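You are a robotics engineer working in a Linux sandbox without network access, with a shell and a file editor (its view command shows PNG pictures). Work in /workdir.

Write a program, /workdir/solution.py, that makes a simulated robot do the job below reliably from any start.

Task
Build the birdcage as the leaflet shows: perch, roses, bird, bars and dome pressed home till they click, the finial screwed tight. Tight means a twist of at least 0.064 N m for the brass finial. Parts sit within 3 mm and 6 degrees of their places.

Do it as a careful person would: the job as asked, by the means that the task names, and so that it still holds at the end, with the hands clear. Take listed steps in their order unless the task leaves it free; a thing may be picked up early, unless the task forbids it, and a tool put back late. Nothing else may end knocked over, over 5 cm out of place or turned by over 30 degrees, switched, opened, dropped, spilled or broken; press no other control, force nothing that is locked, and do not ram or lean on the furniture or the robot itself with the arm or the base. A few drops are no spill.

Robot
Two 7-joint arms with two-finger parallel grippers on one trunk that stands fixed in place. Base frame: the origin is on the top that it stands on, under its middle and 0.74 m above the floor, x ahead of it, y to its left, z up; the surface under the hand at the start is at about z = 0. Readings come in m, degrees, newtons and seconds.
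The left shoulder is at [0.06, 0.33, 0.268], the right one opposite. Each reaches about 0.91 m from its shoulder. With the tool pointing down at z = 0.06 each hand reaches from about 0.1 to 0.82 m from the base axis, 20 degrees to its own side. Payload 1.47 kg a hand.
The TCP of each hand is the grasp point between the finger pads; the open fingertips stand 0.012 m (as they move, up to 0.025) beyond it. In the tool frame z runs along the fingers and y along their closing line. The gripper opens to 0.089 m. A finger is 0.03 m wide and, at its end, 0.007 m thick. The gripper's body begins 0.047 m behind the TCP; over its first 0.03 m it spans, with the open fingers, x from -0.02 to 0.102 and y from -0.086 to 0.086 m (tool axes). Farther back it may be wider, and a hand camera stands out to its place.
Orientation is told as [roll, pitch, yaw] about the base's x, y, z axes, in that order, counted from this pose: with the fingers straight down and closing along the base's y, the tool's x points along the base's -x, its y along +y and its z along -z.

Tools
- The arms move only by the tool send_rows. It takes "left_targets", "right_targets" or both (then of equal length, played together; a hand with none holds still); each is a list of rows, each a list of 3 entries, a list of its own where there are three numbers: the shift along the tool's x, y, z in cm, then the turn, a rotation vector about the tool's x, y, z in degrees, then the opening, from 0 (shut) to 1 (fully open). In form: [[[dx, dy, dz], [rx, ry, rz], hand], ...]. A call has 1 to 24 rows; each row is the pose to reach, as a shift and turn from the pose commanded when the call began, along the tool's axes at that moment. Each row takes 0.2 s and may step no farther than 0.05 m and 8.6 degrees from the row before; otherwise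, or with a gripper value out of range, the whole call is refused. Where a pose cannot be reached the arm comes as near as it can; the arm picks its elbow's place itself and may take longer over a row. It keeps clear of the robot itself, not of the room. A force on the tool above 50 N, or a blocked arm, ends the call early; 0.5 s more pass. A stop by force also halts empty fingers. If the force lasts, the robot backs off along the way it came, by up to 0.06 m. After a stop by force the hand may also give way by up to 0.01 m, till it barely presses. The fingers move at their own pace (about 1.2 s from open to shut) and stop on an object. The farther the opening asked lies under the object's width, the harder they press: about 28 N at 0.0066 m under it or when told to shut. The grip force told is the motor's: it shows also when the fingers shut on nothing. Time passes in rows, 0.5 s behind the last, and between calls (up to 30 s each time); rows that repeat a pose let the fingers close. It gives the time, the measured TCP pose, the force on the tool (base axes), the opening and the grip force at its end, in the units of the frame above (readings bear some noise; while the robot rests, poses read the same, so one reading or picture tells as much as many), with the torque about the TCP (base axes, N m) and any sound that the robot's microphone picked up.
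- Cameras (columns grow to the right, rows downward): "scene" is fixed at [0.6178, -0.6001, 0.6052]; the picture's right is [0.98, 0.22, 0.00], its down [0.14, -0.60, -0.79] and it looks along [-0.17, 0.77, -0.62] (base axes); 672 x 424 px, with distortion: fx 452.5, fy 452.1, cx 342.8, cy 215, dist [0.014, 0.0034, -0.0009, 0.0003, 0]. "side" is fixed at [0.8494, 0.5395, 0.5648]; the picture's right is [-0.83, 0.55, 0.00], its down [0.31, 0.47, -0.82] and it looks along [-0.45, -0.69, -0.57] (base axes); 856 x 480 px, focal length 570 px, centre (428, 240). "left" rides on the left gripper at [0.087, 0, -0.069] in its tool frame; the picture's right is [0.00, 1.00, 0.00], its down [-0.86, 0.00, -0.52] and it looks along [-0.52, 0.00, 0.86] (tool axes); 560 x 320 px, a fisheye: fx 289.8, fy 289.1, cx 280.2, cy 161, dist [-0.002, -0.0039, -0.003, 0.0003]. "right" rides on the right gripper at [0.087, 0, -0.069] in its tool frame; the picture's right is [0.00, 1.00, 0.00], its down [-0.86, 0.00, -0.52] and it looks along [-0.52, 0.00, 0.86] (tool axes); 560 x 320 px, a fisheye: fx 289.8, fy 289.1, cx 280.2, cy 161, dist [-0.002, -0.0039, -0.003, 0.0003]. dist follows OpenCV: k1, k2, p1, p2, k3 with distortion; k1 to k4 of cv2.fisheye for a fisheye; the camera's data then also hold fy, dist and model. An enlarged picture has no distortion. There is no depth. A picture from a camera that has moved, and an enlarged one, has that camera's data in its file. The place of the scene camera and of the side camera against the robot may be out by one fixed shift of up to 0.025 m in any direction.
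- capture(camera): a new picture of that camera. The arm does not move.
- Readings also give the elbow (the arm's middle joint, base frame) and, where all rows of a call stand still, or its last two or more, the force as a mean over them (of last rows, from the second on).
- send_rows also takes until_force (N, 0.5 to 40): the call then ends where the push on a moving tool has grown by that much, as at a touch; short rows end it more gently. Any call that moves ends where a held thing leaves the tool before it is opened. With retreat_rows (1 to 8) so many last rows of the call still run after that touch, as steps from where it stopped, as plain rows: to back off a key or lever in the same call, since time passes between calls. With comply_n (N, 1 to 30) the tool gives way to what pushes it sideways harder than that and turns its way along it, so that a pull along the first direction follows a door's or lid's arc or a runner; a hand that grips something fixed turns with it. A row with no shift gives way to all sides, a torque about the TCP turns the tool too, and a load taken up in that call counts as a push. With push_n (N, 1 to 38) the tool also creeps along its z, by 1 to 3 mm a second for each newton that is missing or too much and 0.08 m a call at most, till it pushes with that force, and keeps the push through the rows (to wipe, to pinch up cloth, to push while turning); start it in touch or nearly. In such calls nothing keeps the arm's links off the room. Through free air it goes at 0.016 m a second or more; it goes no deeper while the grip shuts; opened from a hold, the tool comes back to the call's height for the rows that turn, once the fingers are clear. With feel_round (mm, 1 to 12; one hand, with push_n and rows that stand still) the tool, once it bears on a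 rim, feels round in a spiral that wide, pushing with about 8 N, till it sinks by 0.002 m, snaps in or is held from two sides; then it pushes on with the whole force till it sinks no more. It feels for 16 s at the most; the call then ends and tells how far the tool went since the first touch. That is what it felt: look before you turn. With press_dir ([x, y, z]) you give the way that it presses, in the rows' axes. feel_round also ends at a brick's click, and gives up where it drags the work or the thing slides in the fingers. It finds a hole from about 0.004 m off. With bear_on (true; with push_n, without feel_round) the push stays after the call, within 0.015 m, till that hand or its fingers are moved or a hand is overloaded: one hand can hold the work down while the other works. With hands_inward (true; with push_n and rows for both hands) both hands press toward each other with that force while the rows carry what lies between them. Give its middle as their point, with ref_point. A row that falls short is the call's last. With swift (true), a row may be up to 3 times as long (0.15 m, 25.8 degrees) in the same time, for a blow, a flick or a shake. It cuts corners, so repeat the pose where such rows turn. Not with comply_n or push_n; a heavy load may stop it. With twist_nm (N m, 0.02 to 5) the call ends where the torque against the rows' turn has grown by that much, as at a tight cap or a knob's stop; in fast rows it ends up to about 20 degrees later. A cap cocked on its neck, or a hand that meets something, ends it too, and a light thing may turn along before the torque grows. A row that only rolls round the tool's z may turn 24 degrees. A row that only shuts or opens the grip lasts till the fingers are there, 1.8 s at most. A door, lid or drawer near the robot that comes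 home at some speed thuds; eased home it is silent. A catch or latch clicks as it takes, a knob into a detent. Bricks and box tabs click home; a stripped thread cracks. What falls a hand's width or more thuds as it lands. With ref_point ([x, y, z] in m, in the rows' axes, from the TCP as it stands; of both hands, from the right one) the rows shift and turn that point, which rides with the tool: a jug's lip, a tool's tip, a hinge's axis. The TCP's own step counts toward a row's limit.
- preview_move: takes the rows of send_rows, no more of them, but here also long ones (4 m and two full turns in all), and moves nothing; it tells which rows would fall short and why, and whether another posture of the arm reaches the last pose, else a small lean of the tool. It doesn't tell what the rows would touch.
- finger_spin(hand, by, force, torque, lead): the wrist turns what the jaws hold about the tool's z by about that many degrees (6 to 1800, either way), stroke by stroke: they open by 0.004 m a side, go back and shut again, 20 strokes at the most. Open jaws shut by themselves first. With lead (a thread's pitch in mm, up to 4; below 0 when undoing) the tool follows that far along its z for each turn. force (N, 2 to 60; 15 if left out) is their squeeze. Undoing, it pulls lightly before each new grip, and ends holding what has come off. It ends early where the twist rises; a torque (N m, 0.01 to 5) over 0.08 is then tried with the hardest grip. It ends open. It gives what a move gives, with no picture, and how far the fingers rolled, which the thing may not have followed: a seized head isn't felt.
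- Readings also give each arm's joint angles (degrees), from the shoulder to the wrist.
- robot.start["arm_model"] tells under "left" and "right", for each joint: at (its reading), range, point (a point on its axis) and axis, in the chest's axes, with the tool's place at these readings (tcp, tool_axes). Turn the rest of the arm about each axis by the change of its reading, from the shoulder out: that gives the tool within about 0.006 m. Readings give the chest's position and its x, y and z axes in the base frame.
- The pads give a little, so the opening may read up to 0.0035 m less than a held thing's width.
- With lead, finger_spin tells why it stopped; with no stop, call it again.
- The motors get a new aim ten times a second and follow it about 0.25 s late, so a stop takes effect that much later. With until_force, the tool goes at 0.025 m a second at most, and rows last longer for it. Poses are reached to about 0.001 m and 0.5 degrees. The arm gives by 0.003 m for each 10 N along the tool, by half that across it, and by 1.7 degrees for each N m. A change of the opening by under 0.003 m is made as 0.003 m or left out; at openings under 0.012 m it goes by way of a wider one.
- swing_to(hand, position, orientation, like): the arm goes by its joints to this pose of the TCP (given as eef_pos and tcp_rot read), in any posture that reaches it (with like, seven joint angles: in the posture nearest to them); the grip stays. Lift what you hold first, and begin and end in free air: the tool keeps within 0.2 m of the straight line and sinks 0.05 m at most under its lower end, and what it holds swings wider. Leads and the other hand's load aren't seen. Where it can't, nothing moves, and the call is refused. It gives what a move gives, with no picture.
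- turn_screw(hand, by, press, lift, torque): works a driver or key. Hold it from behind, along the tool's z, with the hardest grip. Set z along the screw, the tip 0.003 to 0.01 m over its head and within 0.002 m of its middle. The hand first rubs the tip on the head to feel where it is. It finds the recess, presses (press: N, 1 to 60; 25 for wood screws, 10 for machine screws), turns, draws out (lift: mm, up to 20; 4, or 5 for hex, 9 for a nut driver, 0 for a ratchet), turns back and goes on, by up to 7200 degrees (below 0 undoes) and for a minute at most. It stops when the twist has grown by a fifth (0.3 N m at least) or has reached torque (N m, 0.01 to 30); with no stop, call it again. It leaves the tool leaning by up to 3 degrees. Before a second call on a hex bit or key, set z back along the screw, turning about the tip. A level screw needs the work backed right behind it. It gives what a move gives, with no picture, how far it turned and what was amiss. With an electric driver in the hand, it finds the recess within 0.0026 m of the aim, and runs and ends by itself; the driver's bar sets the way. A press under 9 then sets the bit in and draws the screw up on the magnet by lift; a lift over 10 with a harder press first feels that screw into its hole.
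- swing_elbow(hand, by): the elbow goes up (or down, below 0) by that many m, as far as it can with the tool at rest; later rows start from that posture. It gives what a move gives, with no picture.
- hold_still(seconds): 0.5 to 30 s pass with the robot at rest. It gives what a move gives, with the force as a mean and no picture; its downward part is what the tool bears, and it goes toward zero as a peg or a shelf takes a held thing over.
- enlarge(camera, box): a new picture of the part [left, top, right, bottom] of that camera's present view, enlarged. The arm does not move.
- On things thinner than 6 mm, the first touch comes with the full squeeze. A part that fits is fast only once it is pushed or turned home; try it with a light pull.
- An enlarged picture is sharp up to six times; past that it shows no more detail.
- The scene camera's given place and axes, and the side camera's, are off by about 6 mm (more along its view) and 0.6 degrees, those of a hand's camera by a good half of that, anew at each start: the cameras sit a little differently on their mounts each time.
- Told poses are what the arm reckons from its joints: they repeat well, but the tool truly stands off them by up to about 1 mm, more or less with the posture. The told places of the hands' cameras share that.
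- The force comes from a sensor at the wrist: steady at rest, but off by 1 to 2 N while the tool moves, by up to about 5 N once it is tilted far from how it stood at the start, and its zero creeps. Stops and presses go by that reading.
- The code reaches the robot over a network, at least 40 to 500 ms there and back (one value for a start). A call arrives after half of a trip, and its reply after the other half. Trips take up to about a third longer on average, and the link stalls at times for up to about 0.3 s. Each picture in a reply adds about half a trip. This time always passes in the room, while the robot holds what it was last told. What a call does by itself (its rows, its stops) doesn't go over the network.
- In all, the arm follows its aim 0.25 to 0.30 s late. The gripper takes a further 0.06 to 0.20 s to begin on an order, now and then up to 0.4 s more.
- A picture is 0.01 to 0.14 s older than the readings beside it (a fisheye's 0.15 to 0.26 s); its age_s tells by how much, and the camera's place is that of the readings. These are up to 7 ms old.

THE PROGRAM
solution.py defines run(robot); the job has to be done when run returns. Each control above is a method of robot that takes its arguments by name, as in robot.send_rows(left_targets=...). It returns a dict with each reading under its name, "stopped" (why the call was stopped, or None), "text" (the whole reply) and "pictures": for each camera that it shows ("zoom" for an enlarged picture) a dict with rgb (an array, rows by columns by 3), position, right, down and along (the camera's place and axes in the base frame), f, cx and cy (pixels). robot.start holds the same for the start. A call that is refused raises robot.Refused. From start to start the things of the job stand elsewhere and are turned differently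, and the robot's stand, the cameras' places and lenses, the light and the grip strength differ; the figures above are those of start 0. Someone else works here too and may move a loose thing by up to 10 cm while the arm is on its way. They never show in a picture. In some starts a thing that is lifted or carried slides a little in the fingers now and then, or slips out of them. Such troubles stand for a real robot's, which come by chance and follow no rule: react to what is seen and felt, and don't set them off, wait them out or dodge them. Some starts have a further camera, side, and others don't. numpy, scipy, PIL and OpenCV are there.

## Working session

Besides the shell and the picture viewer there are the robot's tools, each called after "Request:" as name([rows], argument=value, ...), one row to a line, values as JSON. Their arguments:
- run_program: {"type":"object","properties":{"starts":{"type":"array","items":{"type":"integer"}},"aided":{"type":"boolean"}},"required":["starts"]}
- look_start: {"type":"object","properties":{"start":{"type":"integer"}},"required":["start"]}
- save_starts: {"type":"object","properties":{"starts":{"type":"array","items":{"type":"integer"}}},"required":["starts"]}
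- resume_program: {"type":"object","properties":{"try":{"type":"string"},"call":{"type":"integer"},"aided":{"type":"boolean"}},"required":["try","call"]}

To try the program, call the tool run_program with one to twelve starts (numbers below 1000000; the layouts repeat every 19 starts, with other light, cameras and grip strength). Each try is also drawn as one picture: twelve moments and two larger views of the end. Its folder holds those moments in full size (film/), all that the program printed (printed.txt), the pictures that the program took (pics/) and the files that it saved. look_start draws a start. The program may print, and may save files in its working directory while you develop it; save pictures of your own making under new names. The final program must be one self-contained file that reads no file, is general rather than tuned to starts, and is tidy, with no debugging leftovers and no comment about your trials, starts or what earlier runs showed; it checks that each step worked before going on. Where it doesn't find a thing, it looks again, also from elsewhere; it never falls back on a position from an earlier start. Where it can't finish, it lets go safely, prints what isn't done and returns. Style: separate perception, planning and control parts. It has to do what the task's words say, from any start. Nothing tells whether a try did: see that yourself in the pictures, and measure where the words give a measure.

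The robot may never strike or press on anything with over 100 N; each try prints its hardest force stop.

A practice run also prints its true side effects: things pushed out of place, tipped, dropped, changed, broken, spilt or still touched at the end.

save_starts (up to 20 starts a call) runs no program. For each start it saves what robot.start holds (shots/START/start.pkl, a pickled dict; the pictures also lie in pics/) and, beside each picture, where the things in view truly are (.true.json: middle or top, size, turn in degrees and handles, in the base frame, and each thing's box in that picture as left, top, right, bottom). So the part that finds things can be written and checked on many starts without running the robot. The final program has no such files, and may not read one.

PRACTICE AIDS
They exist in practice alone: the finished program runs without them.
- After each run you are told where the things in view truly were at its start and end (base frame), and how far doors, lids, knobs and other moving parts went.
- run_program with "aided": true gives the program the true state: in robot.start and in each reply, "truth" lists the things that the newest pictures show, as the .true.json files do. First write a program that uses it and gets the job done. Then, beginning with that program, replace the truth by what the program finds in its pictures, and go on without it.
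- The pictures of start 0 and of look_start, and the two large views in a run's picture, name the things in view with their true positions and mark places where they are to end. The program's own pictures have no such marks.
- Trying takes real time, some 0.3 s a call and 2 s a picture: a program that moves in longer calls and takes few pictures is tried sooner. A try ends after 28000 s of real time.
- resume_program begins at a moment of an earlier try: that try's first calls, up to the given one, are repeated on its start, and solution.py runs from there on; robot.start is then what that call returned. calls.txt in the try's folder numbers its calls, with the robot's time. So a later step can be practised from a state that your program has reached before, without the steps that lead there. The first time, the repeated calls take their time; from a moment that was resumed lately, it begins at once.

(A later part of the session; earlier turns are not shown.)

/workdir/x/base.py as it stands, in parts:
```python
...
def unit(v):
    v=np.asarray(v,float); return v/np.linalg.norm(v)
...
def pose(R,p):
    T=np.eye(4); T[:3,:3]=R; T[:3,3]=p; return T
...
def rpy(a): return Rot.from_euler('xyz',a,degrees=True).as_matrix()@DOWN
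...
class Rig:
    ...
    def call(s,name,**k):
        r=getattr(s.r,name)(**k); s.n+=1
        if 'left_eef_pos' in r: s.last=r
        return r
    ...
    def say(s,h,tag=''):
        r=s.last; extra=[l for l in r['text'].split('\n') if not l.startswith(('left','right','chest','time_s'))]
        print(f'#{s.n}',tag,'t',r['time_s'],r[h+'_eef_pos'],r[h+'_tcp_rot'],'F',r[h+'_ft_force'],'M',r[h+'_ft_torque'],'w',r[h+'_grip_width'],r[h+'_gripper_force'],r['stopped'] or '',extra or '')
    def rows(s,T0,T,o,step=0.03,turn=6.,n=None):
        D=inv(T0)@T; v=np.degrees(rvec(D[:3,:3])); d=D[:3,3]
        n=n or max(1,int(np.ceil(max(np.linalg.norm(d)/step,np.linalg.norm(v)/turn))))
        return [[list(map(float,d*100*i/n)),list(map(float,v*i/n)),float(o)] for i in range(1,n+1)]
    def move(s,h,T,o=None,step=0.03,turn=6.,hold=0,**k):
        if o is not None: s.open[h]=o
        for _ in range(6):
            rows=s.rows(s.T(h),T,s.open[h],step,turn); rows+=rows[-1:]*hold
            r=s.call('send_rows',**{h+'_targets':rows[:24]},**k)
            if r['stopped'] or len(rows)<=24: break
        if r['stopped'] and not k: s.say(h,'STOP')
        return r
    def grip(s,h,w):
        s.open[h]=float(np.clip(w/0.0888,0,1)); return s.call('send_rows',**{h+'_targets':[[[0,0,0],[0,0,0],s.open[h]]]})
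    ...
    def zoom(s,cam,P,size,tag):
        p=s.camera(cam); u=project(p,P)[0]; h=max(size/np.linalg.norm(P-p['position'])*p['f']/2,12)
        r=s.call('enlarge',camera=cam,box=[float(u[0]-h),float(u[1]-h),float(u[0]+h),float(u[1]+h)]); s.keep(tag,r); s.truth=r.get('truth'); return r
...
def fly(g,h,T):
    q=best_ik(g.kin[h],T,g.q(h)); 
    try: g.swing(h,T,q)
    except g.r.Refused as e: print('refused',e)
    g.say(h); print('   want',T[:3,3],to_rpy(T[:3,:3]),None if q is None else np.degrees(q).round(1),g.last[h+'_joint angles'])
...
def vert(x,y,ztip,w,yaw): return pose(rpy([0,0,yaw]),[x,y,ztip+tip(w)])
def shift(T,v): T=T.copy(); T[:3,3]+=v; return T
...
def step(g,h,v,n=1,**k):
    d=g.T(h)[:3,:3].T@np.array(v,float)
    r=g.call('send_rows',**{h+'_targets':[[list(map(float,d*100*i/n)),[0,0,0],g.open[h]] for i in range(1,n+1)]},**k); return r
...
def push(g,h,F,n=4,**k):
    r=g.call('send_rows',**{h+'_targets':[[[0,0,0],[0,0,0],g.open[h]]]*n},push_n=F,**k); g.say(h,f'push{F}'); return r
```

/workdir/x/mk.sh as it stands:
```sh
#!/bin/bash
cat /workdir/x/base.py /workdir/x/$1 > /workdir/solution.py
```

Request:
run_program(starts=[18,7,12], aided=true)

```text
start 18: the program ran to its end; ended at 80 s after 51 calls; force stops 0; side effects: none; picture: runs/007_start18/film.png
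truly, at the start (base frame, m): green cage ring middle [0.475, -0.205, 0.024], turned 90.0 degrees; turned perch middle [0.525, -0.085, 0.041], turned 90.0 degrees; china bluebird middle [0.484, -0.092, 0.021], turned 80.0 degrees; mauve paper rose middle [0.555, -0.017, 0.022], turned -115.0 degrees; mauve paper rose middle [0.56, 0.142, 0.022], turned -123.0 degrees; cage bar middle [0.345, -0.125, 0.076], turned 90.0 degrees; cage bar middle [0.345, -0.17, 0.076], turned 90.0 degrees; cage bar middle [0.345, -0.215, 0.076], turned 90.0 degrees; cage bar middle [0.345, -0.26, 0.076], turned 90.0 degrees; cage bar middle [0.345, 0.125, 0.076], turned 90.0 degrees; cage bar middle [0.345, 0.17, 0.076], turned 90.0 degrees; cage bar middle [0.345, 0.215, 0.076], turned 90.0 degrees; cage bar middle [0.345, 0.26, 0.076], turned 90.0 degrees; wire dome middle [0.424, 0.169, 0.05], turned -88.0 degrees; brass finial middle [0.532, 0.259, 0.025], turned -168.0 degrees; green cage plinth middle [0.38, 0.0, 0.02], turned 90.0 degrees
truly, at the end (base frame, m): green cage ring middle [0.475, -0.205, 0.024], turned 90.0 degrees; turned perch middle [0.383, 0.002, 0.043], turned 66.0 degrees; china bluebird middle [0.484, -0.092, 0.021], turned 80.0 degrees; mauve paper rose middle [0.555, -0.016, 0.022], turned -115.0 degrees; mauve paper rose middle [0.561, 0.143, 0.022], turned -123.0 degrees; cage bar middle [0.45, -0.089, 0.017], turned 118.0 degrees; cage bar middle [0.345, -0.17, 0.076], turned 90.0 degrees; cage bar middle [0.345, -0.215, 0.076], turned 90.0 degrees; cage bar middle [0.345, -0.26, 0.076], turned 90.0 degrees; cage bar middle [0.345, 0.125, 0.076], turned 90.0 degrees; cage bar middle [0.345, 0.17, 0.076], turned 90.0 degrees; cage bar middle [0.345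, 0.215, 0.076], turned 90.0 degrees; cage bar middle [0.345, 0.26, 0.076], turned 90.0 degrees; wire dome middle [0.424, 0.169, 0.05], turned -88.0 degrees; brass finial middle [0.532, 0.259, 0.025], turned -168.0 degrees; green cage plinth middle [0.383, 0.002, 0.02], turned 90.0 degrees
#28 push22 t 46.8 [0.381, 0.0019, 0.0924] [-0.1, -0.2, -90.3] F [-6.1, -6.6, 23.7] M [-0.18, 0.16, -0.01] w 0.0 22.5  
#29 push28 t 48.5 [0.3815, 0.0024, 0.0924] [0.0, -0.2, -90.3] F [-7.2, -8.0, 27.5] M [-0.17, 0.22, -0.01] w 0.0 22.1  
   truth turned perch [0.382, 0.002, 0.043] 66.0 0 [0.017, 0.068]
   truth green cage plinth [0.382, 0.002, 0.02] 90.0 0 [0.011, 0.028]
#33  t 53.9 [0.3454, -0.1252, 0.1997] [0.0, -0.1, -89.8] F [-0.2, 0.2, -0.2] M [-0.03, -0.02, 0.0] w 0.0281 0.0  
   want [ 0.345 -0.125  0.2  ] [  0.   0. -90.] [ 50.1 -21.9 -13.4 142.8  -5.8  58.7 -49.4] [50.3, -21.8, -13.7, 142.7, -6.0, 58.7, -49.5]
#37 gripped t 59.4 [0.346, -0.1253, 0.1369] [-0.3, 0.3, -89.7] F [-0.1, -0.2, 0.1] M [0.03, -0.02, 0.0] w 0.012 28.1  
#38 lifted t 60.7 [0.3436, -0.1255, 0.197] [0.4, 0.2, -89.8] F [0.0, -0.1, -0.1] M [0.02, 0.0, 0.0] w 0.012 27.5  
#42 above t 66.1 [0.3603, -0.0463, 0.153] [0.1, 0.0, -89.9] F [0.0, -0.3, 0.0] M [0.05, 0.0, 0.0] w 0.012 27.6  
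#43 touch t 67.9 [0.3603, -0.0463, 0.149] [0.1, -0.1, -90.0] F [-0.3, -0.4, 0.9] M [0.01, 0.01, 0.0] w 0.012 27.8 stopped in row 5 (right hand): the force on the tool changed by as much as was asked; the commanded pose now lies on the row's line, as far along as the tool got ["stopped in row 5 (right hand): the force on the tool changed by as much as was asked; the commanded pose now lies on the row's line, as far along as the tool got"]
#44 push6 t 69.7 [0.3607, -0.0458, 0.1487] [0.3, 0.2, -90.0] F [0.3, 0.0, 6.3] M [0.02, -0.03, 0.01] w 0.012 28.0  
#45 push9 t 71.4 [0.3611, -0.0448, 0.1487] [0.4, 0.2, -89.9] F [-0.3, -0.1, 9.7] M [-0.01, 0.01, 0.0] w 0.012 28.3  
#46 push12 t 73.1 [0.3625, -0.0445, 0.1485] [0.3, 0.3, -90.0] F [-1.1, -0.7, 13.8] M [0.08, -0.05, 0.0] w 0.012 28.3  
#47 push15 t 74.7 [0.3622, -0.0443, 0.1473] [0.4, 0.4, -90.0] F [-1.0, -0.3, 15.3] M [0.03, -0.03, 0.0] w 0.012 28.3  
#48 pull t 76.4 [0.3616, -0.0453, 0.1469] [0.3, 0.3, -90.0] F [-0.4, 0.0, 7.4] M [0.08, -0.02, 0.0] w 0.012 28.2  
   truth cage bar [0.447, -0.078, 0.017] -69.0 89 [0.008, 0.026]
   truth cage bar [0.345, -0.17, 0.076] 90.0 0 [0.016, 0.136]
   truth cage bar [0.345, -0.215, 0.076] 90.0 0 [0.016, 0.136]
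   truth cage bar [0.345, -0.26, 0.076] 90.0 0 [0.016, 0.136]
   truth cage bar [0.345, 0.125, 0.076] 90.0 0 [0.016, 0.136]
   truth cage bar [0.345, 0.17, 0.076] 90.0 0 [0.016, 0.136]
   truth cage bar [0.345, 0.215, 0.076] 90.0 0 [0.016, 0.136]
   truth cage bar [0.345, 0.26, 0.076] 90.0 0 [0.016, 0.136]

start 7: the program ran to its end; ended at 43 s after 26 calls; force stops 0; side effects: none; picture: runs/007_start7/film.png
truly, at the start (base frame, m): green cage ring middle [0.475, -0.205, 0.024], turned 90.0 degrees; turned perch middle [0.531, -0.039, 0.019], turned 139.0 degrees; china bluebird middle [0.481, -0.071, 0.021], turned 96.0 degrees; mauve paper rose middle [0.486, 0.005, 0.022], turned 115.0 degrees; mauve paper rose middle [0.525, 0.116, 0.026], turned 90.0 degrees; cage bar middle [0.345, -0.125, 0.076], turned 90.0 degrees; cage bar middle [0.345, -0.17, 0.076], turned 90.0 degrees; cage bar middle [0.345, -0.215, 0.076], turned 90.0 degrees; cage bar middle [0.345, -0.26, 0.076], turned 90.0 degrees; cage bar middle [0.345, 0.125, 0.076], turned 90.0 degrees; cage bar middle [0.345, 0.17, 0.076], turned 90.0 degrees; cage bar middle [0.345, 0.215, 0.076], turned 90.0 degrees; cage bar middle [0.345, 0.26, 0.076], turned 90.0 degrees; wire dome middle [0.46, 0.205, 0.05], turned 90.0 degrees; brass finial middle [0.484, 0.291, 0.025], turned 4.0 degrees; green cage plinth middle [0.38, 0.0, 0.02], turned 90.0 degrees
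truly, at the end (base frame, m): green cage ring middle [0.475, -0.205, 0.024], turned 90.0 degrees; turned perch middle [0.528, -0.041, 0.019], turned -142.0 degrees; china bluebird middle [0.481, -0.071, 0.021], turned 96.0 degrees; mauve paper rose middle [0.486, 0.005, 0.022], turned 115.0 degrees; mauve paper rose middle [0.399, 0.021, 0.032], turned 45.0 degrees; cage bar middle [0.345, -0.125, 0.076], turned 90.0 degrees; cage bar middle [0.345, -0.17, 0.076], turned 90.0 degrees; cage bar middle [0.345, -0.215, 0.076], turned 90.0 degrees; cage bar middle [0.345, -0.26, 0.076], turned 90.0 degrees; cage bar middle [0.345, 0.125, 0.076], turned 90.0 degrees; cage bar middle [0.345, 0.17, 0.076], turned 90.0 degrees; cage bar middle [0.345, 0.215, 0.076], turned 90.0 degrees; cage bar middle [0.345, 0.26, 0.076], turned 90.0 degrees; wire dome middle [0.46, 0.205, 0.05], turned 90.0 degrees; brass finial middle [0.484, 0.291, 0.025], turned 4.0 degrees; green cage plinth middle [0.38, 0.0, 0.02], turned 90.0 degrees
centre': [0.525, 0.116, 0.026], 'size': [0.032, 0.032, 0.022], 'yaw': 90.0, 'tilt': 0, 'foot_top_z': [0.015, 0.037]}
#2  t 4.4 [0.4499, -0.3804, 0.3001] [0.0, 0.1, -90.3] F [-0.3, 0.1, -0.2] M [-0.01, -0.04, 0.0] w 0.0889 0.1  
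   want [ 0.45 -0.38  0.3 ] [  0.   0. -90.] [ 33.2 -20.8 -34.5 121.9 -12.   75.8 -86.5] [32.0, -20.6, -33.6, 121.9, -11.4, 75.7, -86.8]
#4  t 8.2 [0.5252, 0.1156, 0.1475] [0.3, -0.2, 90.0] F [-0.1, -0.1, 0.1] M [0.01, -0.01, 0.0] w 0.046 0.0  
   want [0.525  0.116  0.1476] [ 0.  0. 90.] [ 47.2  14.2 -23.9 114.5   7.2  52.8 -70.4] [44.3, 14.1, -20.8, 114.1, 6.1, 53.2, -69.6]
#8 grip 0.036 t 14.3 [0.5258, 0.1159, 0.0477] [0.3, -0.1, 89.6] F [0.3, -0.1, 0.0] M [0.02, 0.05, 0.0] w 0.0361 0.2  
#9 grip 0.033 t 16.1 [0.5258, 0.1159, 0.0476] [0.3, -0.1, 90.0] F [0.0, 0.1, -0.1] M [-0.02, 0.0, 0.0] w 0.0332 0.1  
#10 grip 0.03 t 17.9 [0.5259, 0.1159, 0.0477] [0.3, -0.1, 90.0] F [0.0, 0.0, 0.2] M [0.0, 0.01, 0.0] w 0.0317 2.5  
#11 grip 0.027 t 19.5 [0.5258, 0.1159, 0.0478] [0.3, -0.1, 90.0] F [-0.1, 0.0, 0.2] M [0.01, 0.01, 0.0] w 0.0312 13.4  
#12 lift t 21.0 [0.5238, 0.1158, 0.0978] [-0.1, -0.1, 89.8] F [0.0, 0.1, -0.1] M [-0.02, 0.01, 0.0] w 0.0317 4.7  
   truth mauve paper rose [0.486, 0.005, 0.022] 115.0 0 [0.011, 0.034]
   truth mauve paper rose [0.523, 0.116, 0.076] 90.0 0 [0.065, 0.087]
#17 above t 28.6 [0.3998, 0.0198, 0.0666] [-0.1, -0.2, 44.7] F [-0.1, 0.1, 0.0] M [-0.01, -0.01, 0.01] w 0.0317 14.4  
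#19 touch t 32.1 [0.3992, 0.0202, 0.0534] [-0.1, -0.2, 44.7] F [0.2, -0.2, 0.6] M [0.0, 0.03, 0.01] w 0.0317 14.6 stopped in row 9 (left hand): the force on the tool changed by as much as was asked; the commanded pose now lies on the row's line, as far along as the tool got ["stopped in row 9 (left hand): the force on the tool changed by as much as was asked; the commanded pose now lies on the row's line, as far along as the tool got"]
#20 push4 t 33.9 [0.3993, 0.0202, 0.0533] [-0.1, -0.1, 44.6] F [-1.7, 1.8, 4.9] M [-0.03, 0.04, -0.02] w 0.0317 15.1  
#21 push7 t 35.8 [0.3994, 0.0201, 0.0533] [-0.1, 0.0, 44.6] F [-2.2, 2.7, 6.9] M [-0.04, 0.1, -0.02] w 0.0317 15.1  
#22 push10 t 37.6 [0.3995, 0.02, 0.0533] [-0.1, 0.0, 44.6] F [-2.5, 2.6, 10.5] M [0.0, 0.16, -0.01] w 0.0317 14.9  
#23 pull t 39.4 [0.3995, 0.02, 0.0533] [-0.1, -0.1, 44.6] F [0.1, 0.0, 3.6] M [0.01, 0.09, -0.01] w 0.0317 14.7  
   truth mauve paper rose [0.486, 0.005, 0.022] 115.0 0 [0.011, 0.034]
   truth mauve paper rose [0.399, 0.021, 0.032] 45.0 0 [0.02, 0.043]

start 12: the program ran to its end; ended at 35 s after 23 calls; force stops 0; side effects: none; picture: runs/007_start12/film.png
truly, at the start (base frame, m): green cage ring middle [0.475, -0.205, 0.024], turned 90.0 degrees; turned perch middle [0.483, 0.007, 0.019], turned -128.0 degrees; china bluebird middle [0.463, -0.101, 0.021], turned -5.0 degrees; mauve paper rose middle [0.564, -0.019, 0.022], turned -160.0 degrees; mauve paper rose middle [0.56, 0.148, 0.022], turned 54.0 degrees; cage bar middle [0.345, -0.125, 0.076], turned 90.0 degrees; cage bar middle [0.345, -0.17, 0.076], turned 90.0 degrees; cage bar middle [0.345, -0.215, 0.076], turned 90.0 degrees; cage bar middle [0.345, -0.26, 0.076], turned 90.0 degrees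; cage bar middle [0.345, 0.125, 0.076], turned 90.0 degrees; cage bar middle [0.345, 0.17, 0.076], turned 90.0 degrees; cage bar middle [0.345, 0.215, 0.076], turned 90.0 degrees; cage bar middle [0.345, 0.26, 0.076], turned 90.0 degrees; wire dome middle [0.46, 0.205, 0.05], turned 90.0 degrees; brass finial middle [0.311, 0.275, 0.025], turned -111.0 degrees; green cage plinth middle [0.38, 0.0, 0.02], turned 90.0 degrees
truly, at the end (base frame, m): green cage ring middle [0.475, -0.205, 0.024], turned 90.0 degrees; turned perch middle [0.48, 0.009, 0.019], turned 153.0 degrees; china bluebird middle [0.463, -0.101, 0.021], turned -5.0 degrees; mauve paper rose middle [0.564, -0.019, 0.022], turned -160.0 degrees; mauve paper rose middle [0.4, 0.021, 0.031], turned 8.0 degrees; cage bar middle [0.345, -0.125, 0.076], turned 90.0 degrees; cage bar middle [0.345, -0.17, 0.076], turned 90.0 degrees; cage bar middle [0.345, -0.215, 0.076], turned 90.0 degrees; cage bar middle [0.345, -0.26, 0.076], turned 90.0 degrees; cage bar middle [0.345, 0.125, 0.076], turned 90.0 degrees; cage bar middle [0.345, 0.17, 0.076], turned 90.0 degrees; cage bar middle [0.345, 0.215, 0.076], turned 90.0 degrees; cage bar middle [0.345, 0.26, 0.076], turned 90.0 degrees; wire dome middle [0.46, 0.205, 0.05], turned 90.0 degrees; brass finial middle [0.311, 0.275, 0.025], turned -111.0 degrees; green cage plinth middle [0.38, 0.0, 0.019], turned 90.0 degrees
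/workdir/runs/007_start12
#1  t 2.2 [0.4501, 0.3807, 0.2998] [0.0, 0.2, 90.1] F [-0.1, 0.1, -0.2] M [-0.02, -0.01, 0.0] w 0.0887 0.1  
   want [0.45 0.38 0.3 ] [ 0.  0. 90.] [ 33.2 -20.8 -34.5 121.9 -12.   75.8 -86.5] [31.7, -20.3, -33.5, 121.8, -11.2, 75.7, -87.1]
{'name': 'mauve paper rose', 'centre': [0.56, 0.148, 0.022], 'size': [0.032, 0.032, 0.022], 'yaw': 54.0, 'tilt': 0, 'foot_top_z': [0.011, 0.034]}
#2  t 4.3 [0.45, -0.38, 0.3002] [0.1, 0.2, -90.2] F [0.2, 0.0, -0.3] M [-0.01, 0.03, 0.0] w 0.0887 0.1  
   want [ 0.45 -0.38  0.3 ] [  0.   0. -90.] [ 33.2 -20.8 -34.5 121.9 -12.   75.8 -86.6] [31.9, -20.5, -33.6, 121.9, -11.3, 75.7, -86.9]
#4  t 7.9 [0.5596, 0.1474, 0.1431] [0.3, -0.3, 90.0] F [-0.2, 0.2, -0.4] M [-0.02, -0.04, 0.0] w 0.0464 0.1  
   want [0.56   0.148  0.1436] [ 0.  0. 90.] [ 43.1  18.5 -25.2 109.7   9.6  53.8 -76.7] [40.8, 18.4, -22.6, 109.4, 8.4, 54.2, -75.7]
#8 grip 0 t 13.7 [0.56, 0.1478, 0.0434] [0.0, -0.1, 90.0] F [-0.2, 0.1, 0.1] M [-0.01, -0.01, -0.01] w 0.0296 27.6  
#9 lift t 14.9 [0.5595, 0.1483, 0.0934] [-0.2, 0.0, 90.0] F [0.0, 0.2, -0.4] M [-0.02, 0.0, -0.01] w 0.0292 27.9  
   truth mauve paper rose [0.564, -0.019, 0.022] -160.0 0 [0.011, 0.034]
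   truth mauve paper rose [0.56, 0.149, 0.073] 54.0 1 [0.061, 0.084]
#14 above t 21.6 [0.3988, 0.0206, 0.0665] [-0.2, -0.1, 44.9] F [0.0, 0.1, 0.0] M [-0.01, -0.01, 0.0] w 0.0299 28.1  
#16 touch t 24.6 [0.3994, 0.0207, 0.0528] [-0.2, -0.1, 44.9] F [0.0, 0.2, 0.5] M [-0.03, 0.03, -0.01] w 0.0299 28.5 stopped in row 9 (left hand): the force on the tool changed by as much as was asked; the commanded pose now lies on the row's line, as far along as the tool got ["stopped in row 9 (left hand): the force on the tool changed by as much as was asked; the commanded pose now lies on the row's line, as far along as the tool got"]
#17 push4 t 26.3 [0.3995, 0.0206, 0.0528] [0.0, 0.0, 44.8] F [-1.5, 1.4, 4.7] M [0.04, 0.07, -0.01] w 0.0299 27.6  
#18 push7 t 27.9 [0.3995, 0.0206, 0.0528] [0.0, 0.0, 44.8] F [-2.4, 2.3, 7.1] M [0.04, 0.08, -0.01] w 0.0299 28.2  
#19 push10 t 29.6 [0.3997, 0.0204, 0.0528] [0.0, 0.0, 44.8] F [-3.3, 3.1, 9.0] M [0.07, 0.1, -0.02] w 0.0299 28.5  
#20 pull t 31.2 [0.3997, 0.0204, 0.0528] [0.0, 0.0, 44.8] F [-0.7, 0.9, 2.5] M [0.0, 0.03, -0.01] w 0.0299 27.9  
   truth mauve paper rose [0.564, -0.019, 0.022] -160.0 0 [0.011, 0.034]
   truth mauve paper rose [0.4, 0.021, 0.031] 8.0 0 [0.02, 0.043]
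```

```bash
cd /workdir; for R in $(ls -d runs/* | tail -3); do echo $R; grep -v "want\|truth cage bar \[0.345" $R/printed.txt | cut -c1-250; done
```

```text
runs/007_start12
/workdir/runs/007_start12
#1  t 2.2 [0.4501, 0.3807, 0.2998] [0.0, 0.2, 90.1] F [-0.1, 0.1, -0.2] M [-0.02, -0.01, 0.0] w 0.0887 0.1  
{'name': 'mauve paper rose', 'centre': [0.56, 0.148, 0.022], 'size': [0.032, 0.032, 0.022], 'yaw': 54.0, 'tilt': 0, 'foot_top_z': [0.011, 0.034]}
#2  t 4.3 [0.45, -0.38, 0.3002] [0.1, 0.2, -90.2] F [0.2, 0.0, -0.3] M [-0.01, 0.03, 0.0] w 0.0887 0.1  
#4  t 7.9 [0.5596, 0.1474, 0.1431] [0.3, -0.3, 90.0] F [-0.2, 0.2, -0.4] M [-0.02, -0.04, 0.0] w 0.0464 0.1  
#8 grip 0 t 13.7 [0.56, 0.1478, 0.0434] [0.0, -0.1, 90.0] F [-0.2, 0.1, 0.1] M [-0.01, -0.01, -0.01] w 0.0296 27.6  
#9 lift t 14.9 [0.5595, 0.1483, 0.0934] [-0.2, 0.0, 90.0] F [0.0, 0.2, -0.4] M [-0.02, 0.0, -0.01] w 0.0292 27.9  
   truth mauve paper rose [0.564, -0.019, 0.022] -160.0 0 [0.011, 0.034]
   truth mauve paper rose [0.56, 0.149, 0.073] 54.0 1 [0.061, 0.084]
#14 above t 21.6 [0.3988, 0.0206, 0.0665] [-0.2, -0.1, 44.9] F [0.0, 0.1, 0.0] M [-0.01, -0.01, 0.0] w 0.0299 28.1  
#16 touch t 24.6 [0.3994, 0.0207, 0.0528] [-0.2, -0.1, 44.9] F [0.0, 0.2, 0.5] M [-0.03, 0.03, -0.01] w 0.0299 28.5 stopped in row 9 (left hand): the force on the tool changed by as much as was asked; the commanded pose now lies on the row's line, as
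#17 push4 t 26.3 [0.3995, 0.0206, 0.0528] [0.0, 0.0, 44.8] F [-1.5, 1.4, 4.7] M [0.04, 0.07, -0.01] w 0.0299 27.6  
#18 push7 t 27.9 [0.3995, 0.0206, 0.0528] [0.0, 0.0, 44.8] F [-2.4, 2.3, 7.1] M [0.04, 0.08, -0.01] w 0.0299 28.2  
#19 push10 t 29.6 [0.3997, 0.0204, 0.0528] [0.0, 0.0, 44.8] F [-3.3, 3.1, 9.0] M [0.07, 0.1, -0.02] w 0.0299 28.5  
#20 pull t 31.2 [0.3997, 0.0204, 0.0528] [0.0, 0.0, 44.8] F [-0.7, 0.9, 2.5] M [0.0, 0.03, -0.01] w 0.0299 27.9  
   truth mauve paper rose [0.564, -0.019, 0.022] -160.0 0 [0.011, 0.034]
   truth mauve paper rose [0.4, 0.021, 0.031] 8.0 0 [0.02, 0.043]
runs/007_start18
/workdir/runs/007_start18
#1  t 1.9 [0.4496, 0.3806, 0.3] [-0.3, 0.2, 90.3] F [0.0, 0.1, -0.1] M [-0.02, -0.01, 0.0] w 0.0888 0.1  
#3  t 6.5 [0.5253, -0.0847, 0.1998] [-0.2, 0.1, -90.1] F [0.0, 0.1, -0.2] M [-0.01, -0.01, 0.01] w 0.0304 0.0  
#7 gripped t 12.5 [0.5254, -0.085, 0.0744] [0.4, 0.0, -90.0] F [0.3, -0.1, 0.2] M [0.01, 0.06, 0.0] w 0.0137 27.7  
#8 lifted t 14.0 [0.5256, -0.0852, 0.1354] [-0.1, 0.1, -90.1] F [0.1, -0.2, 0.0] M [0.03, 0.02, -0.01] w 0.0137 27.8  
#12 above t 20.0 [0.3803, -0.0004, 0.0919] [-0.2, 0.0, -89.7] F [0.2, 0.0, -0.4] M [0.01, 0.04, 0.01] w 0.0132 27.9  
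#13 touch t 22.8 [0.3805, -0.0002, 0.0765] [-0.2, 0.0, -89.6] F [-0.1, 0.1, 0.2] M [-0.02, 0.0, 0.0] w 0.0127 27.8 stopped in row 10 (right hand): the force on the tool changed by as much as was asked; the commanded pose now lies on the row's line, a
#14 push6 t 24.4 [0.3812, 0.0008, 0.0761] [-0.1, 0.1, -89.7] F [-1.1, -0.9, 5.5] M [-0.02, 0.01, 0.0] w 0.0127 27.8  
#15 push10 t 26.1 [0.3814, 0.0015, 0.0759] [0.0, 0.4, -89.6] F [-2.1, -0.7, 9.4] M [0.0, 0.1, 0.01] w 0.0127 27.7  
#16 push14 t 27.8 [0.3815, 0.0014, 0.0747] [0.0, 0.4, -89.7] F [-3.7, -2.3, 13.8] M [-0.03, 0.17, 0.0] w 0.0127 27.7  ['heard: snap']
#17 push18 t 29.5 [0.3817, 0.0017, 0.0746] [0.1, 0.4, -89.7] F [-3.9, -4.4, 17.6] M [-0.06, 0.15, -0.01] w 0.0127 27.9  
#18 push22 t 31.2 [0.3818, 0.0021, 0.0741] [0.1, 0.6, -89.7] F [-4.8, -4.0, 20.4] M [0.01, 0.24, -0.04] w 0.0127 27.7  
#19 pull t 32.9 [0.3819, 0.0022, 0.0741] [0.1, 0.6, -89.7] F [-2.1, -1.1, 12.4] M [0.1, 0.15, -0.04] w 0.0127 27.8  
   truth turned perch [0.381, 0.001, 0.043] 66.0 0 [0.017, 0.068]
#25 touch t 41.9 [0.3801, 0.0006, 0.0926] [-0.2, -0.4, -90.2] F [-0.4, -0.8, 0.8] M [0.06, 0.01, 0.0] w 0.0 22.9 stopped in row 6 (right hand): the force on the tool changed by as much as was asked; the commanded pose now lies on the row's line, as f
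#26 push10 t 43.5 [0.3805, 0.0011, 0.0923] [-0.1, -0.3, -90.2] F [-2.3, -3.1, 10.3] M [0.0, 0.09, -0.01] w 0.0 22.2  
#27 push16 t 45.2 [0.3809, 0.0014, 0.0922] [-0.1, -0.2, -90.2] F [-4.3, -4.9, 16.2] M [-0.07, 0.11, 0.0] w 0.0 22.7  
#28 push22 t 46.8 [0.381, 0.0019, 0.0924] [-0.1, -0.2, -90.3] F [-6.1, -6.6, 23.7] M [-0.18, 0.16, -0.01] w 0.0 22.5  
#29 push28 t 48.5 [0.3815, 0.0024, 0.0924] [0.0, -0.2, -90.3] F [-7.2, -8.0, 27.5] M [-0.17, 0.22, -0.01] w 0.0 22.1  
   truth turned perch [0.382, 0.002, 0.043] 66.0 0 [0.017, 0.068]
   truth green cage plinth [0.382, 0.002, 0.02] 90.0 0 [0.011, 0.028]
#33  t 53.9 [0.3454, -0.1252, 0.1997] [0.0, -0.1, -89.8] F [-0.2, 0.2, -0.2] M [-0.03, -0.02, 0.0] w 0.0281 0.0  
#37 gripped t 59.4 [0.346, -0.1253, 0.1369] [-0.3, 0.3, -89.7] F [-0.1, -0.2, 0.1] M [0.03, -0.02, 0.0] w 0.012 28.1  
#38 lifted t 60.7 [0.3436, -0.1255, 0.197] [0.4, 0.2, -89.8] F [0.0, -0.1, -0.1] M [0.02, 0.0, 0.0] w 0.012 27.5  
#42 above t 66.1 [0.3603, -0.0463, 0.153] [0.1, 0.0, -89.9] F [0.0, -0.3, 0.0] M [0.05, 0.0, 0.0] w 0.012 27.6  
#43 touch t 67.9 [0.3603, -0.0463, 0.149] [0.1, -0.1, -90.0] F [-0.3, -0.4, 0.9] M [0.01, 0.01, 0.0] w 0.012 27.8 stopped in row 5 (right hand): the force on the tool changed by as much as was asked; the commanded pose now lies on the row's line, as 
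#44 push6 t 69.7 [0.3607, -0.0458, 0.1487] [0.3, 0.2, -90.0] F [0.3, 0.0, 6.3] M [0.02, -0.03, 0.01] w 0.012 28.0  
#45 push9 t 71.4 [0.3611, -0.0448, 0.1487] [0.4, 0.2, -89.9] F [-0.3, -0.1, 9.7] M [-0.01, 0.01, 0.0] w 0.012 28.3  
#46 push12 t 73.1 [0.3625, -0.0445, 0.1485] [0.3, 0.3, -90.0] F [-1.1, -0.7, 13.8] M [0.08, -0.05, 0.0] w 0.012 28.3  
#47 push15 t 74.7 [0.3622, -0.0443, 0.1473] [0.4, 0.4, -90.0] F [-1.0, -0.3, 15.3] M [0.03, -0.03, 0.0] w 0.012 28.3  
#48 pull t 76.4 [0.3616, -0.0453, 0.1469] [0.3, 0.3, -90.0] F [-0.4, 0.0, 7.4] M [0.08, -0.02, 0.0] w 0.012 28.2  
   truth cage bar [0.447, -0.078, 0.017] -69.0 89 [0.008, 0.026]
runs/007_start7
/workdir/runs/007_start7
#1  t 2.0 [0.4502, 0.3806, 0.3004] [0.1, 0.1, 89.9] F [0.0, 0.1, 0.2] M [-0.01, 0.0, -0.01] w 0.0889 0.0  
{'name': 'mauve paper rose', 'centre': [0.525, 0.116, 0.026], 'size': [0.032, 0.032, 0.022], 'yaw': 90.0, 'tilt': 0, 'foot_top_z': [0.015, 0.037]}
#2  t 4.4 [0.4499, -0.3804, 0.3001] [0.0, 0.1, -90.3] F [-0.3, 0.1, -0.2] M [-0.01, -0.04, 0.0] w 0.0889 0.1  
#4  t 8.2 [0.5252, 0.1156, 0.1475] [0.3, -0.2, 90.0] F [-0.1, -0.1, 0.1] M [0.01, -0.01, 0.0] w 0.046 0.0  
#8 grip 0.036 t 14.3 [0.5258, 0.1159, 0.0477] [0.3, -0.1, 89.6] F [0.3, -0.1, 0.0] M [0.02, 0.05, 0.0] w 0.0361 0.2  
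#9 grip 0.033 t 16.1 [0.5258, 0.1159, 0.0476] [0.3, -0.1, 90.0] F [0.0, 0.1, -0.1] M [-0.02, 0.0, 0.0] w 0.0332 0.1  
#10 grip 0.03 t 17.9 [0.5259, 0.1159, 0.0477] [0.3, -0.1, 90.0] F [0.0, 0.0, 0.2] M [0.0, 0.01, 0.0] w 0.0317 2.5  
#11 grip 0.027 t 19.5 [0.5258, 0.1159, 0.0478] [0.3, -0.1, 90.0] F [-0.1, 0.0, 0.2] M [0.01, 0.01, 0.0] w 0.0312 13.4  
#12 lift t 21.0 [0.5238, 0.1158, 0.0978] [-0.1, -0.1, 89.8] F [0.0, 0.1, -0.1] M [-0.02, 0.01, 0.0] w 0.0317 4.7  
   truth mauve paper rose [0.486, 0.005, 0.022] 115.0 0 [0.011, 0.034]
   truth mauve paper rose [0.523, 0.116, 0.076] 90.0 0 [0.065, 0.087]
#17 above t 28.6 [0.3998, 0.0198, 0.0666] [-0.1, -0.2, 44.7] F [-0.1, 0.1, 0.0] M [-0.01, -0.01, 0.01] w 0.0317 14.4  
#19 touch t 32.1 [0.3992, 0.0202, 0.0534] [-0.1, -0.2, 44.7] F [0.2, -0.2, 0.6] M [0.0, 0.03, 0.01] w 0.0317 14.6 stopped in row 9 (left hand): the force on the tool changed by as much as was asked; the commanded pose now lies on the row's line, as f
#20 push4 t 33.9 [0.3993, 0.0202, 0.0533] [-0.1, -0.1, 44.6] F [-1.7, 1.8, 4.9] M [-0.03, 0.04, -0.02] w 0.0317 15.1  
#21 push7 t 35.8 [0.3994, 0.0201, 0.0533] [-0.1, 0.0, 44.6] F [-2.2, 2.7, 6.9] M [-0.04, 0.1, -0.02] w 0.0317 15.1  
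#22 push10 t 37.6 [0.3995, 0.02, 0.0533] [-0.1, 0.0, 44.6] F [-2.5, 2.6, 10.5] M [0.0, 0.16, -0.01] w 0.0317 14.9  
#23 pull t 39.4 [0.3995, 0.02, 0.0533] [-0.1, -0.1, 44.6] F [0.1, 0.0, 3.6] M [0.01, 0.09, -0.01] w 0.0317 14.7  
   truth mauve paper rose [0.486, 0.005, 0.022] 115.0 0 [0.011, 0.034]
   truth mauve paper rose [0.399, 0.021, 0.032] 45.0 0 [0.02, 0.043]
```

```bash
cd /workdir/x; cat >> base.py <<'E'
import builtins
_LOG=[]
def print(*a,**k):
    with open('out.txt','a') as f: builtins.print(*a,file=f,**k)
def frame(z,x):
    z=unit(z); x=unit(x-z*(z@np.array(x,float))); return np.array([x,np.cross(z,x),z]).T
E
sed -i 's/^import builtins$/import builtins/; s/^def print(\*a,\*\*k):/def _print(*a,**k):/' base.py
cat > e4.py <<'E'
print=_print
def run(robot):
    g=Rig(robot)
    P=np.array([0.48,0,0.2]); zA=unit([0,1,-1]); zB=unit([0,-1,-1])
    g.grip('right',0.006); g.grip('left',0.035)
    A=pose(frame(zA,zB),P-zA*0.021+zB*0.016)
    B=pose(frame(zB,-zA),P-zB*0.025)
    fly(g,'left',shift(B,-zB*0.12)); fly(g,'right',A)
    for d in (0.05,0.03,0.02,0.012,0.008,0.005,0.003):
        T=shift(B,-zB*d); print(robot.preview_move(left_targets=g.rows(g.T('left'),T,g.open['left']))['text'])
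        g.move('left',T); g.say('left',f'gap {d}'); print('   err',(g.T('left')[:3,3]-T[:3,3])*1000)
    g.zoom('scene',P,0.15,'ho'); g.zoom('side',P,0.15,'ho2')
    g.move('left',shift(B,-zB*0.1))
    fly(g,'left',pose(rpy([0,0,90]),[0.45,0.38,0.30]))
    h='right'; T=vert(0.38,0.0,0.05,0,-90); fly(g,h,shift(T,[0,0,0.1])); g.grip(h,0)
    for k in range(3):
      T=shift(T,[0.004,0.002,-0.003])
      for i in range(4):
        g.move(h,T); e=(g.T(h)[:3,3]-T[:3,3])*1000; step(g,h,[0,0,0]); e2=(g.T(h)[:3,3]-T[:3,3])*1000;g.call('hold_still',seconds=0.5); print('settle',e,e2,(g.T(h)[:3,3]-T[:3,3])*1000,g.last[h+'_tcp_rot'])
    for xy,yaw in (((0.37,-0.02),-90),((0.45,-0.1),0),((0.55,0.05),-170)):
      zs=0.028 if xy[0]<0.4 else 0.011
      T=vert(*xy,zs+0.004,0,yaw); g.move(h,shift(T,[0,0,0.06]))
      for k in ({},{'comply_n':1}):
        g.move(h,T); step(g,h,[0,0,-0.01],5,until_force=2); g.say(h,'touch'); print(g.last[h+'_joint angles'])
        for F in (8,16): push(g,h,F,**k); print(g.last[h+'_joint angles'])
        g.call('hold_still',seconds=0.5); g.say(h,'still')
        step(g,h,[0,0,0.01],3); g.say(h,'up')
      g.move(h,shift(T,[0,0,0.08]))
E
./mk.sh e4.py
```

```text
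(no output)
```

Request:
run_program(starts=[10], aided=true)

```text
start 10: the program ran to its end; ended at 119 s after 103 calls; force stops 0; side effects: none; picture: runs/008_start10/film.png
truly, at the start (base frame, m): green cage ring middle [0.475, -0.205, 0.024], turned 90.0 degrees; turned perch middle [0.553, 0.018, 0.019], turned 179.0 degrees; china bluebird middle [0.48, -0.068, 0.021], turned 78.0 degrees; mauve paper rose middle [0.541, 0.213, 0.022], turned -83.0 degrees; mauve paper rose middle [0.55, 0.114, 0.022], turned 125.0 degrees; cage bar middle [0.345, -0.125, 0.076], turned 90.0 degrees; cage bar middle [0.345, -0.17, 0.076], turned 90.0 degrees; cage bar middle [0.345, -0.215, 0.076], turned 90.0 degrees; cage bar middle [0.345, -0.26, 0.076], turned 90.0 degrees; cage bar middle [0.345, 0.125, 0.076], turned 90.0 degrees; cage bar middle [0.345, 0.17, 0.076], turned 90.0 degrees; cage bar middle [0.345, 0.215, 0.076], turned 90.0 degrees; cage bar middle [0.345, 0.26, 0.076], turned 90.0 degrees; wire dome middle [0.46, 0.205, 0.05], turned 90.0 degrees; brass finial middle [0.544, 0.379, 0.014], turned -155.0 degrees; green cage plinth middle [0.38, 0.0, 0.02], turned 90.0 degrees
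truly, at the end (base frame, m): green cage ring middle [0.475, -0.205, 0.024], turned 90.0 degrees; turned perch middle [0.599, 0.027, 0.008], turned 15.0 degrees; china bluebird middle [0.48, -0.068, 0.021], turned 78.0 degrees; mauve paper rose middle [0.541, 0.213, 0.022], turned -83.0 degrees; mauve paper rose middle [0.55, 0.114, 0.022], turned 125.0 degrees; cage bar middle [0.345, -0.125, 0.076], turned 90.0 degrees; cage bar middle [0.345, -0.17, 0.076], turned 90.0 degrees; cage bar middle [0.345, -0.215, 0.076], turned 90.0 degrees; cage bar middle [0.345, -0.26, 0.076], turned 90.0 degrees; cage bar middle [0.345, 0.125, 0.076], turned 90.0 degrees; cage bar middle [0.345, 0.17, 0.076], turned 90.0 degrees; cage bar middle [0.345, 0.215, 0.076], turned 90.0 degrees; cage bar middle [0.345, 0.26, 0.076], turned 90.0 degrees; wire dome middle [0.46, 0.205, 0.05], turned 90.0 degrees; brass finial middle [0.544, 0.379, 0.014], turned -155.0 degrees; pink project board middle [0.43, 0.0, 0.014], turned 90.0 degrees
```

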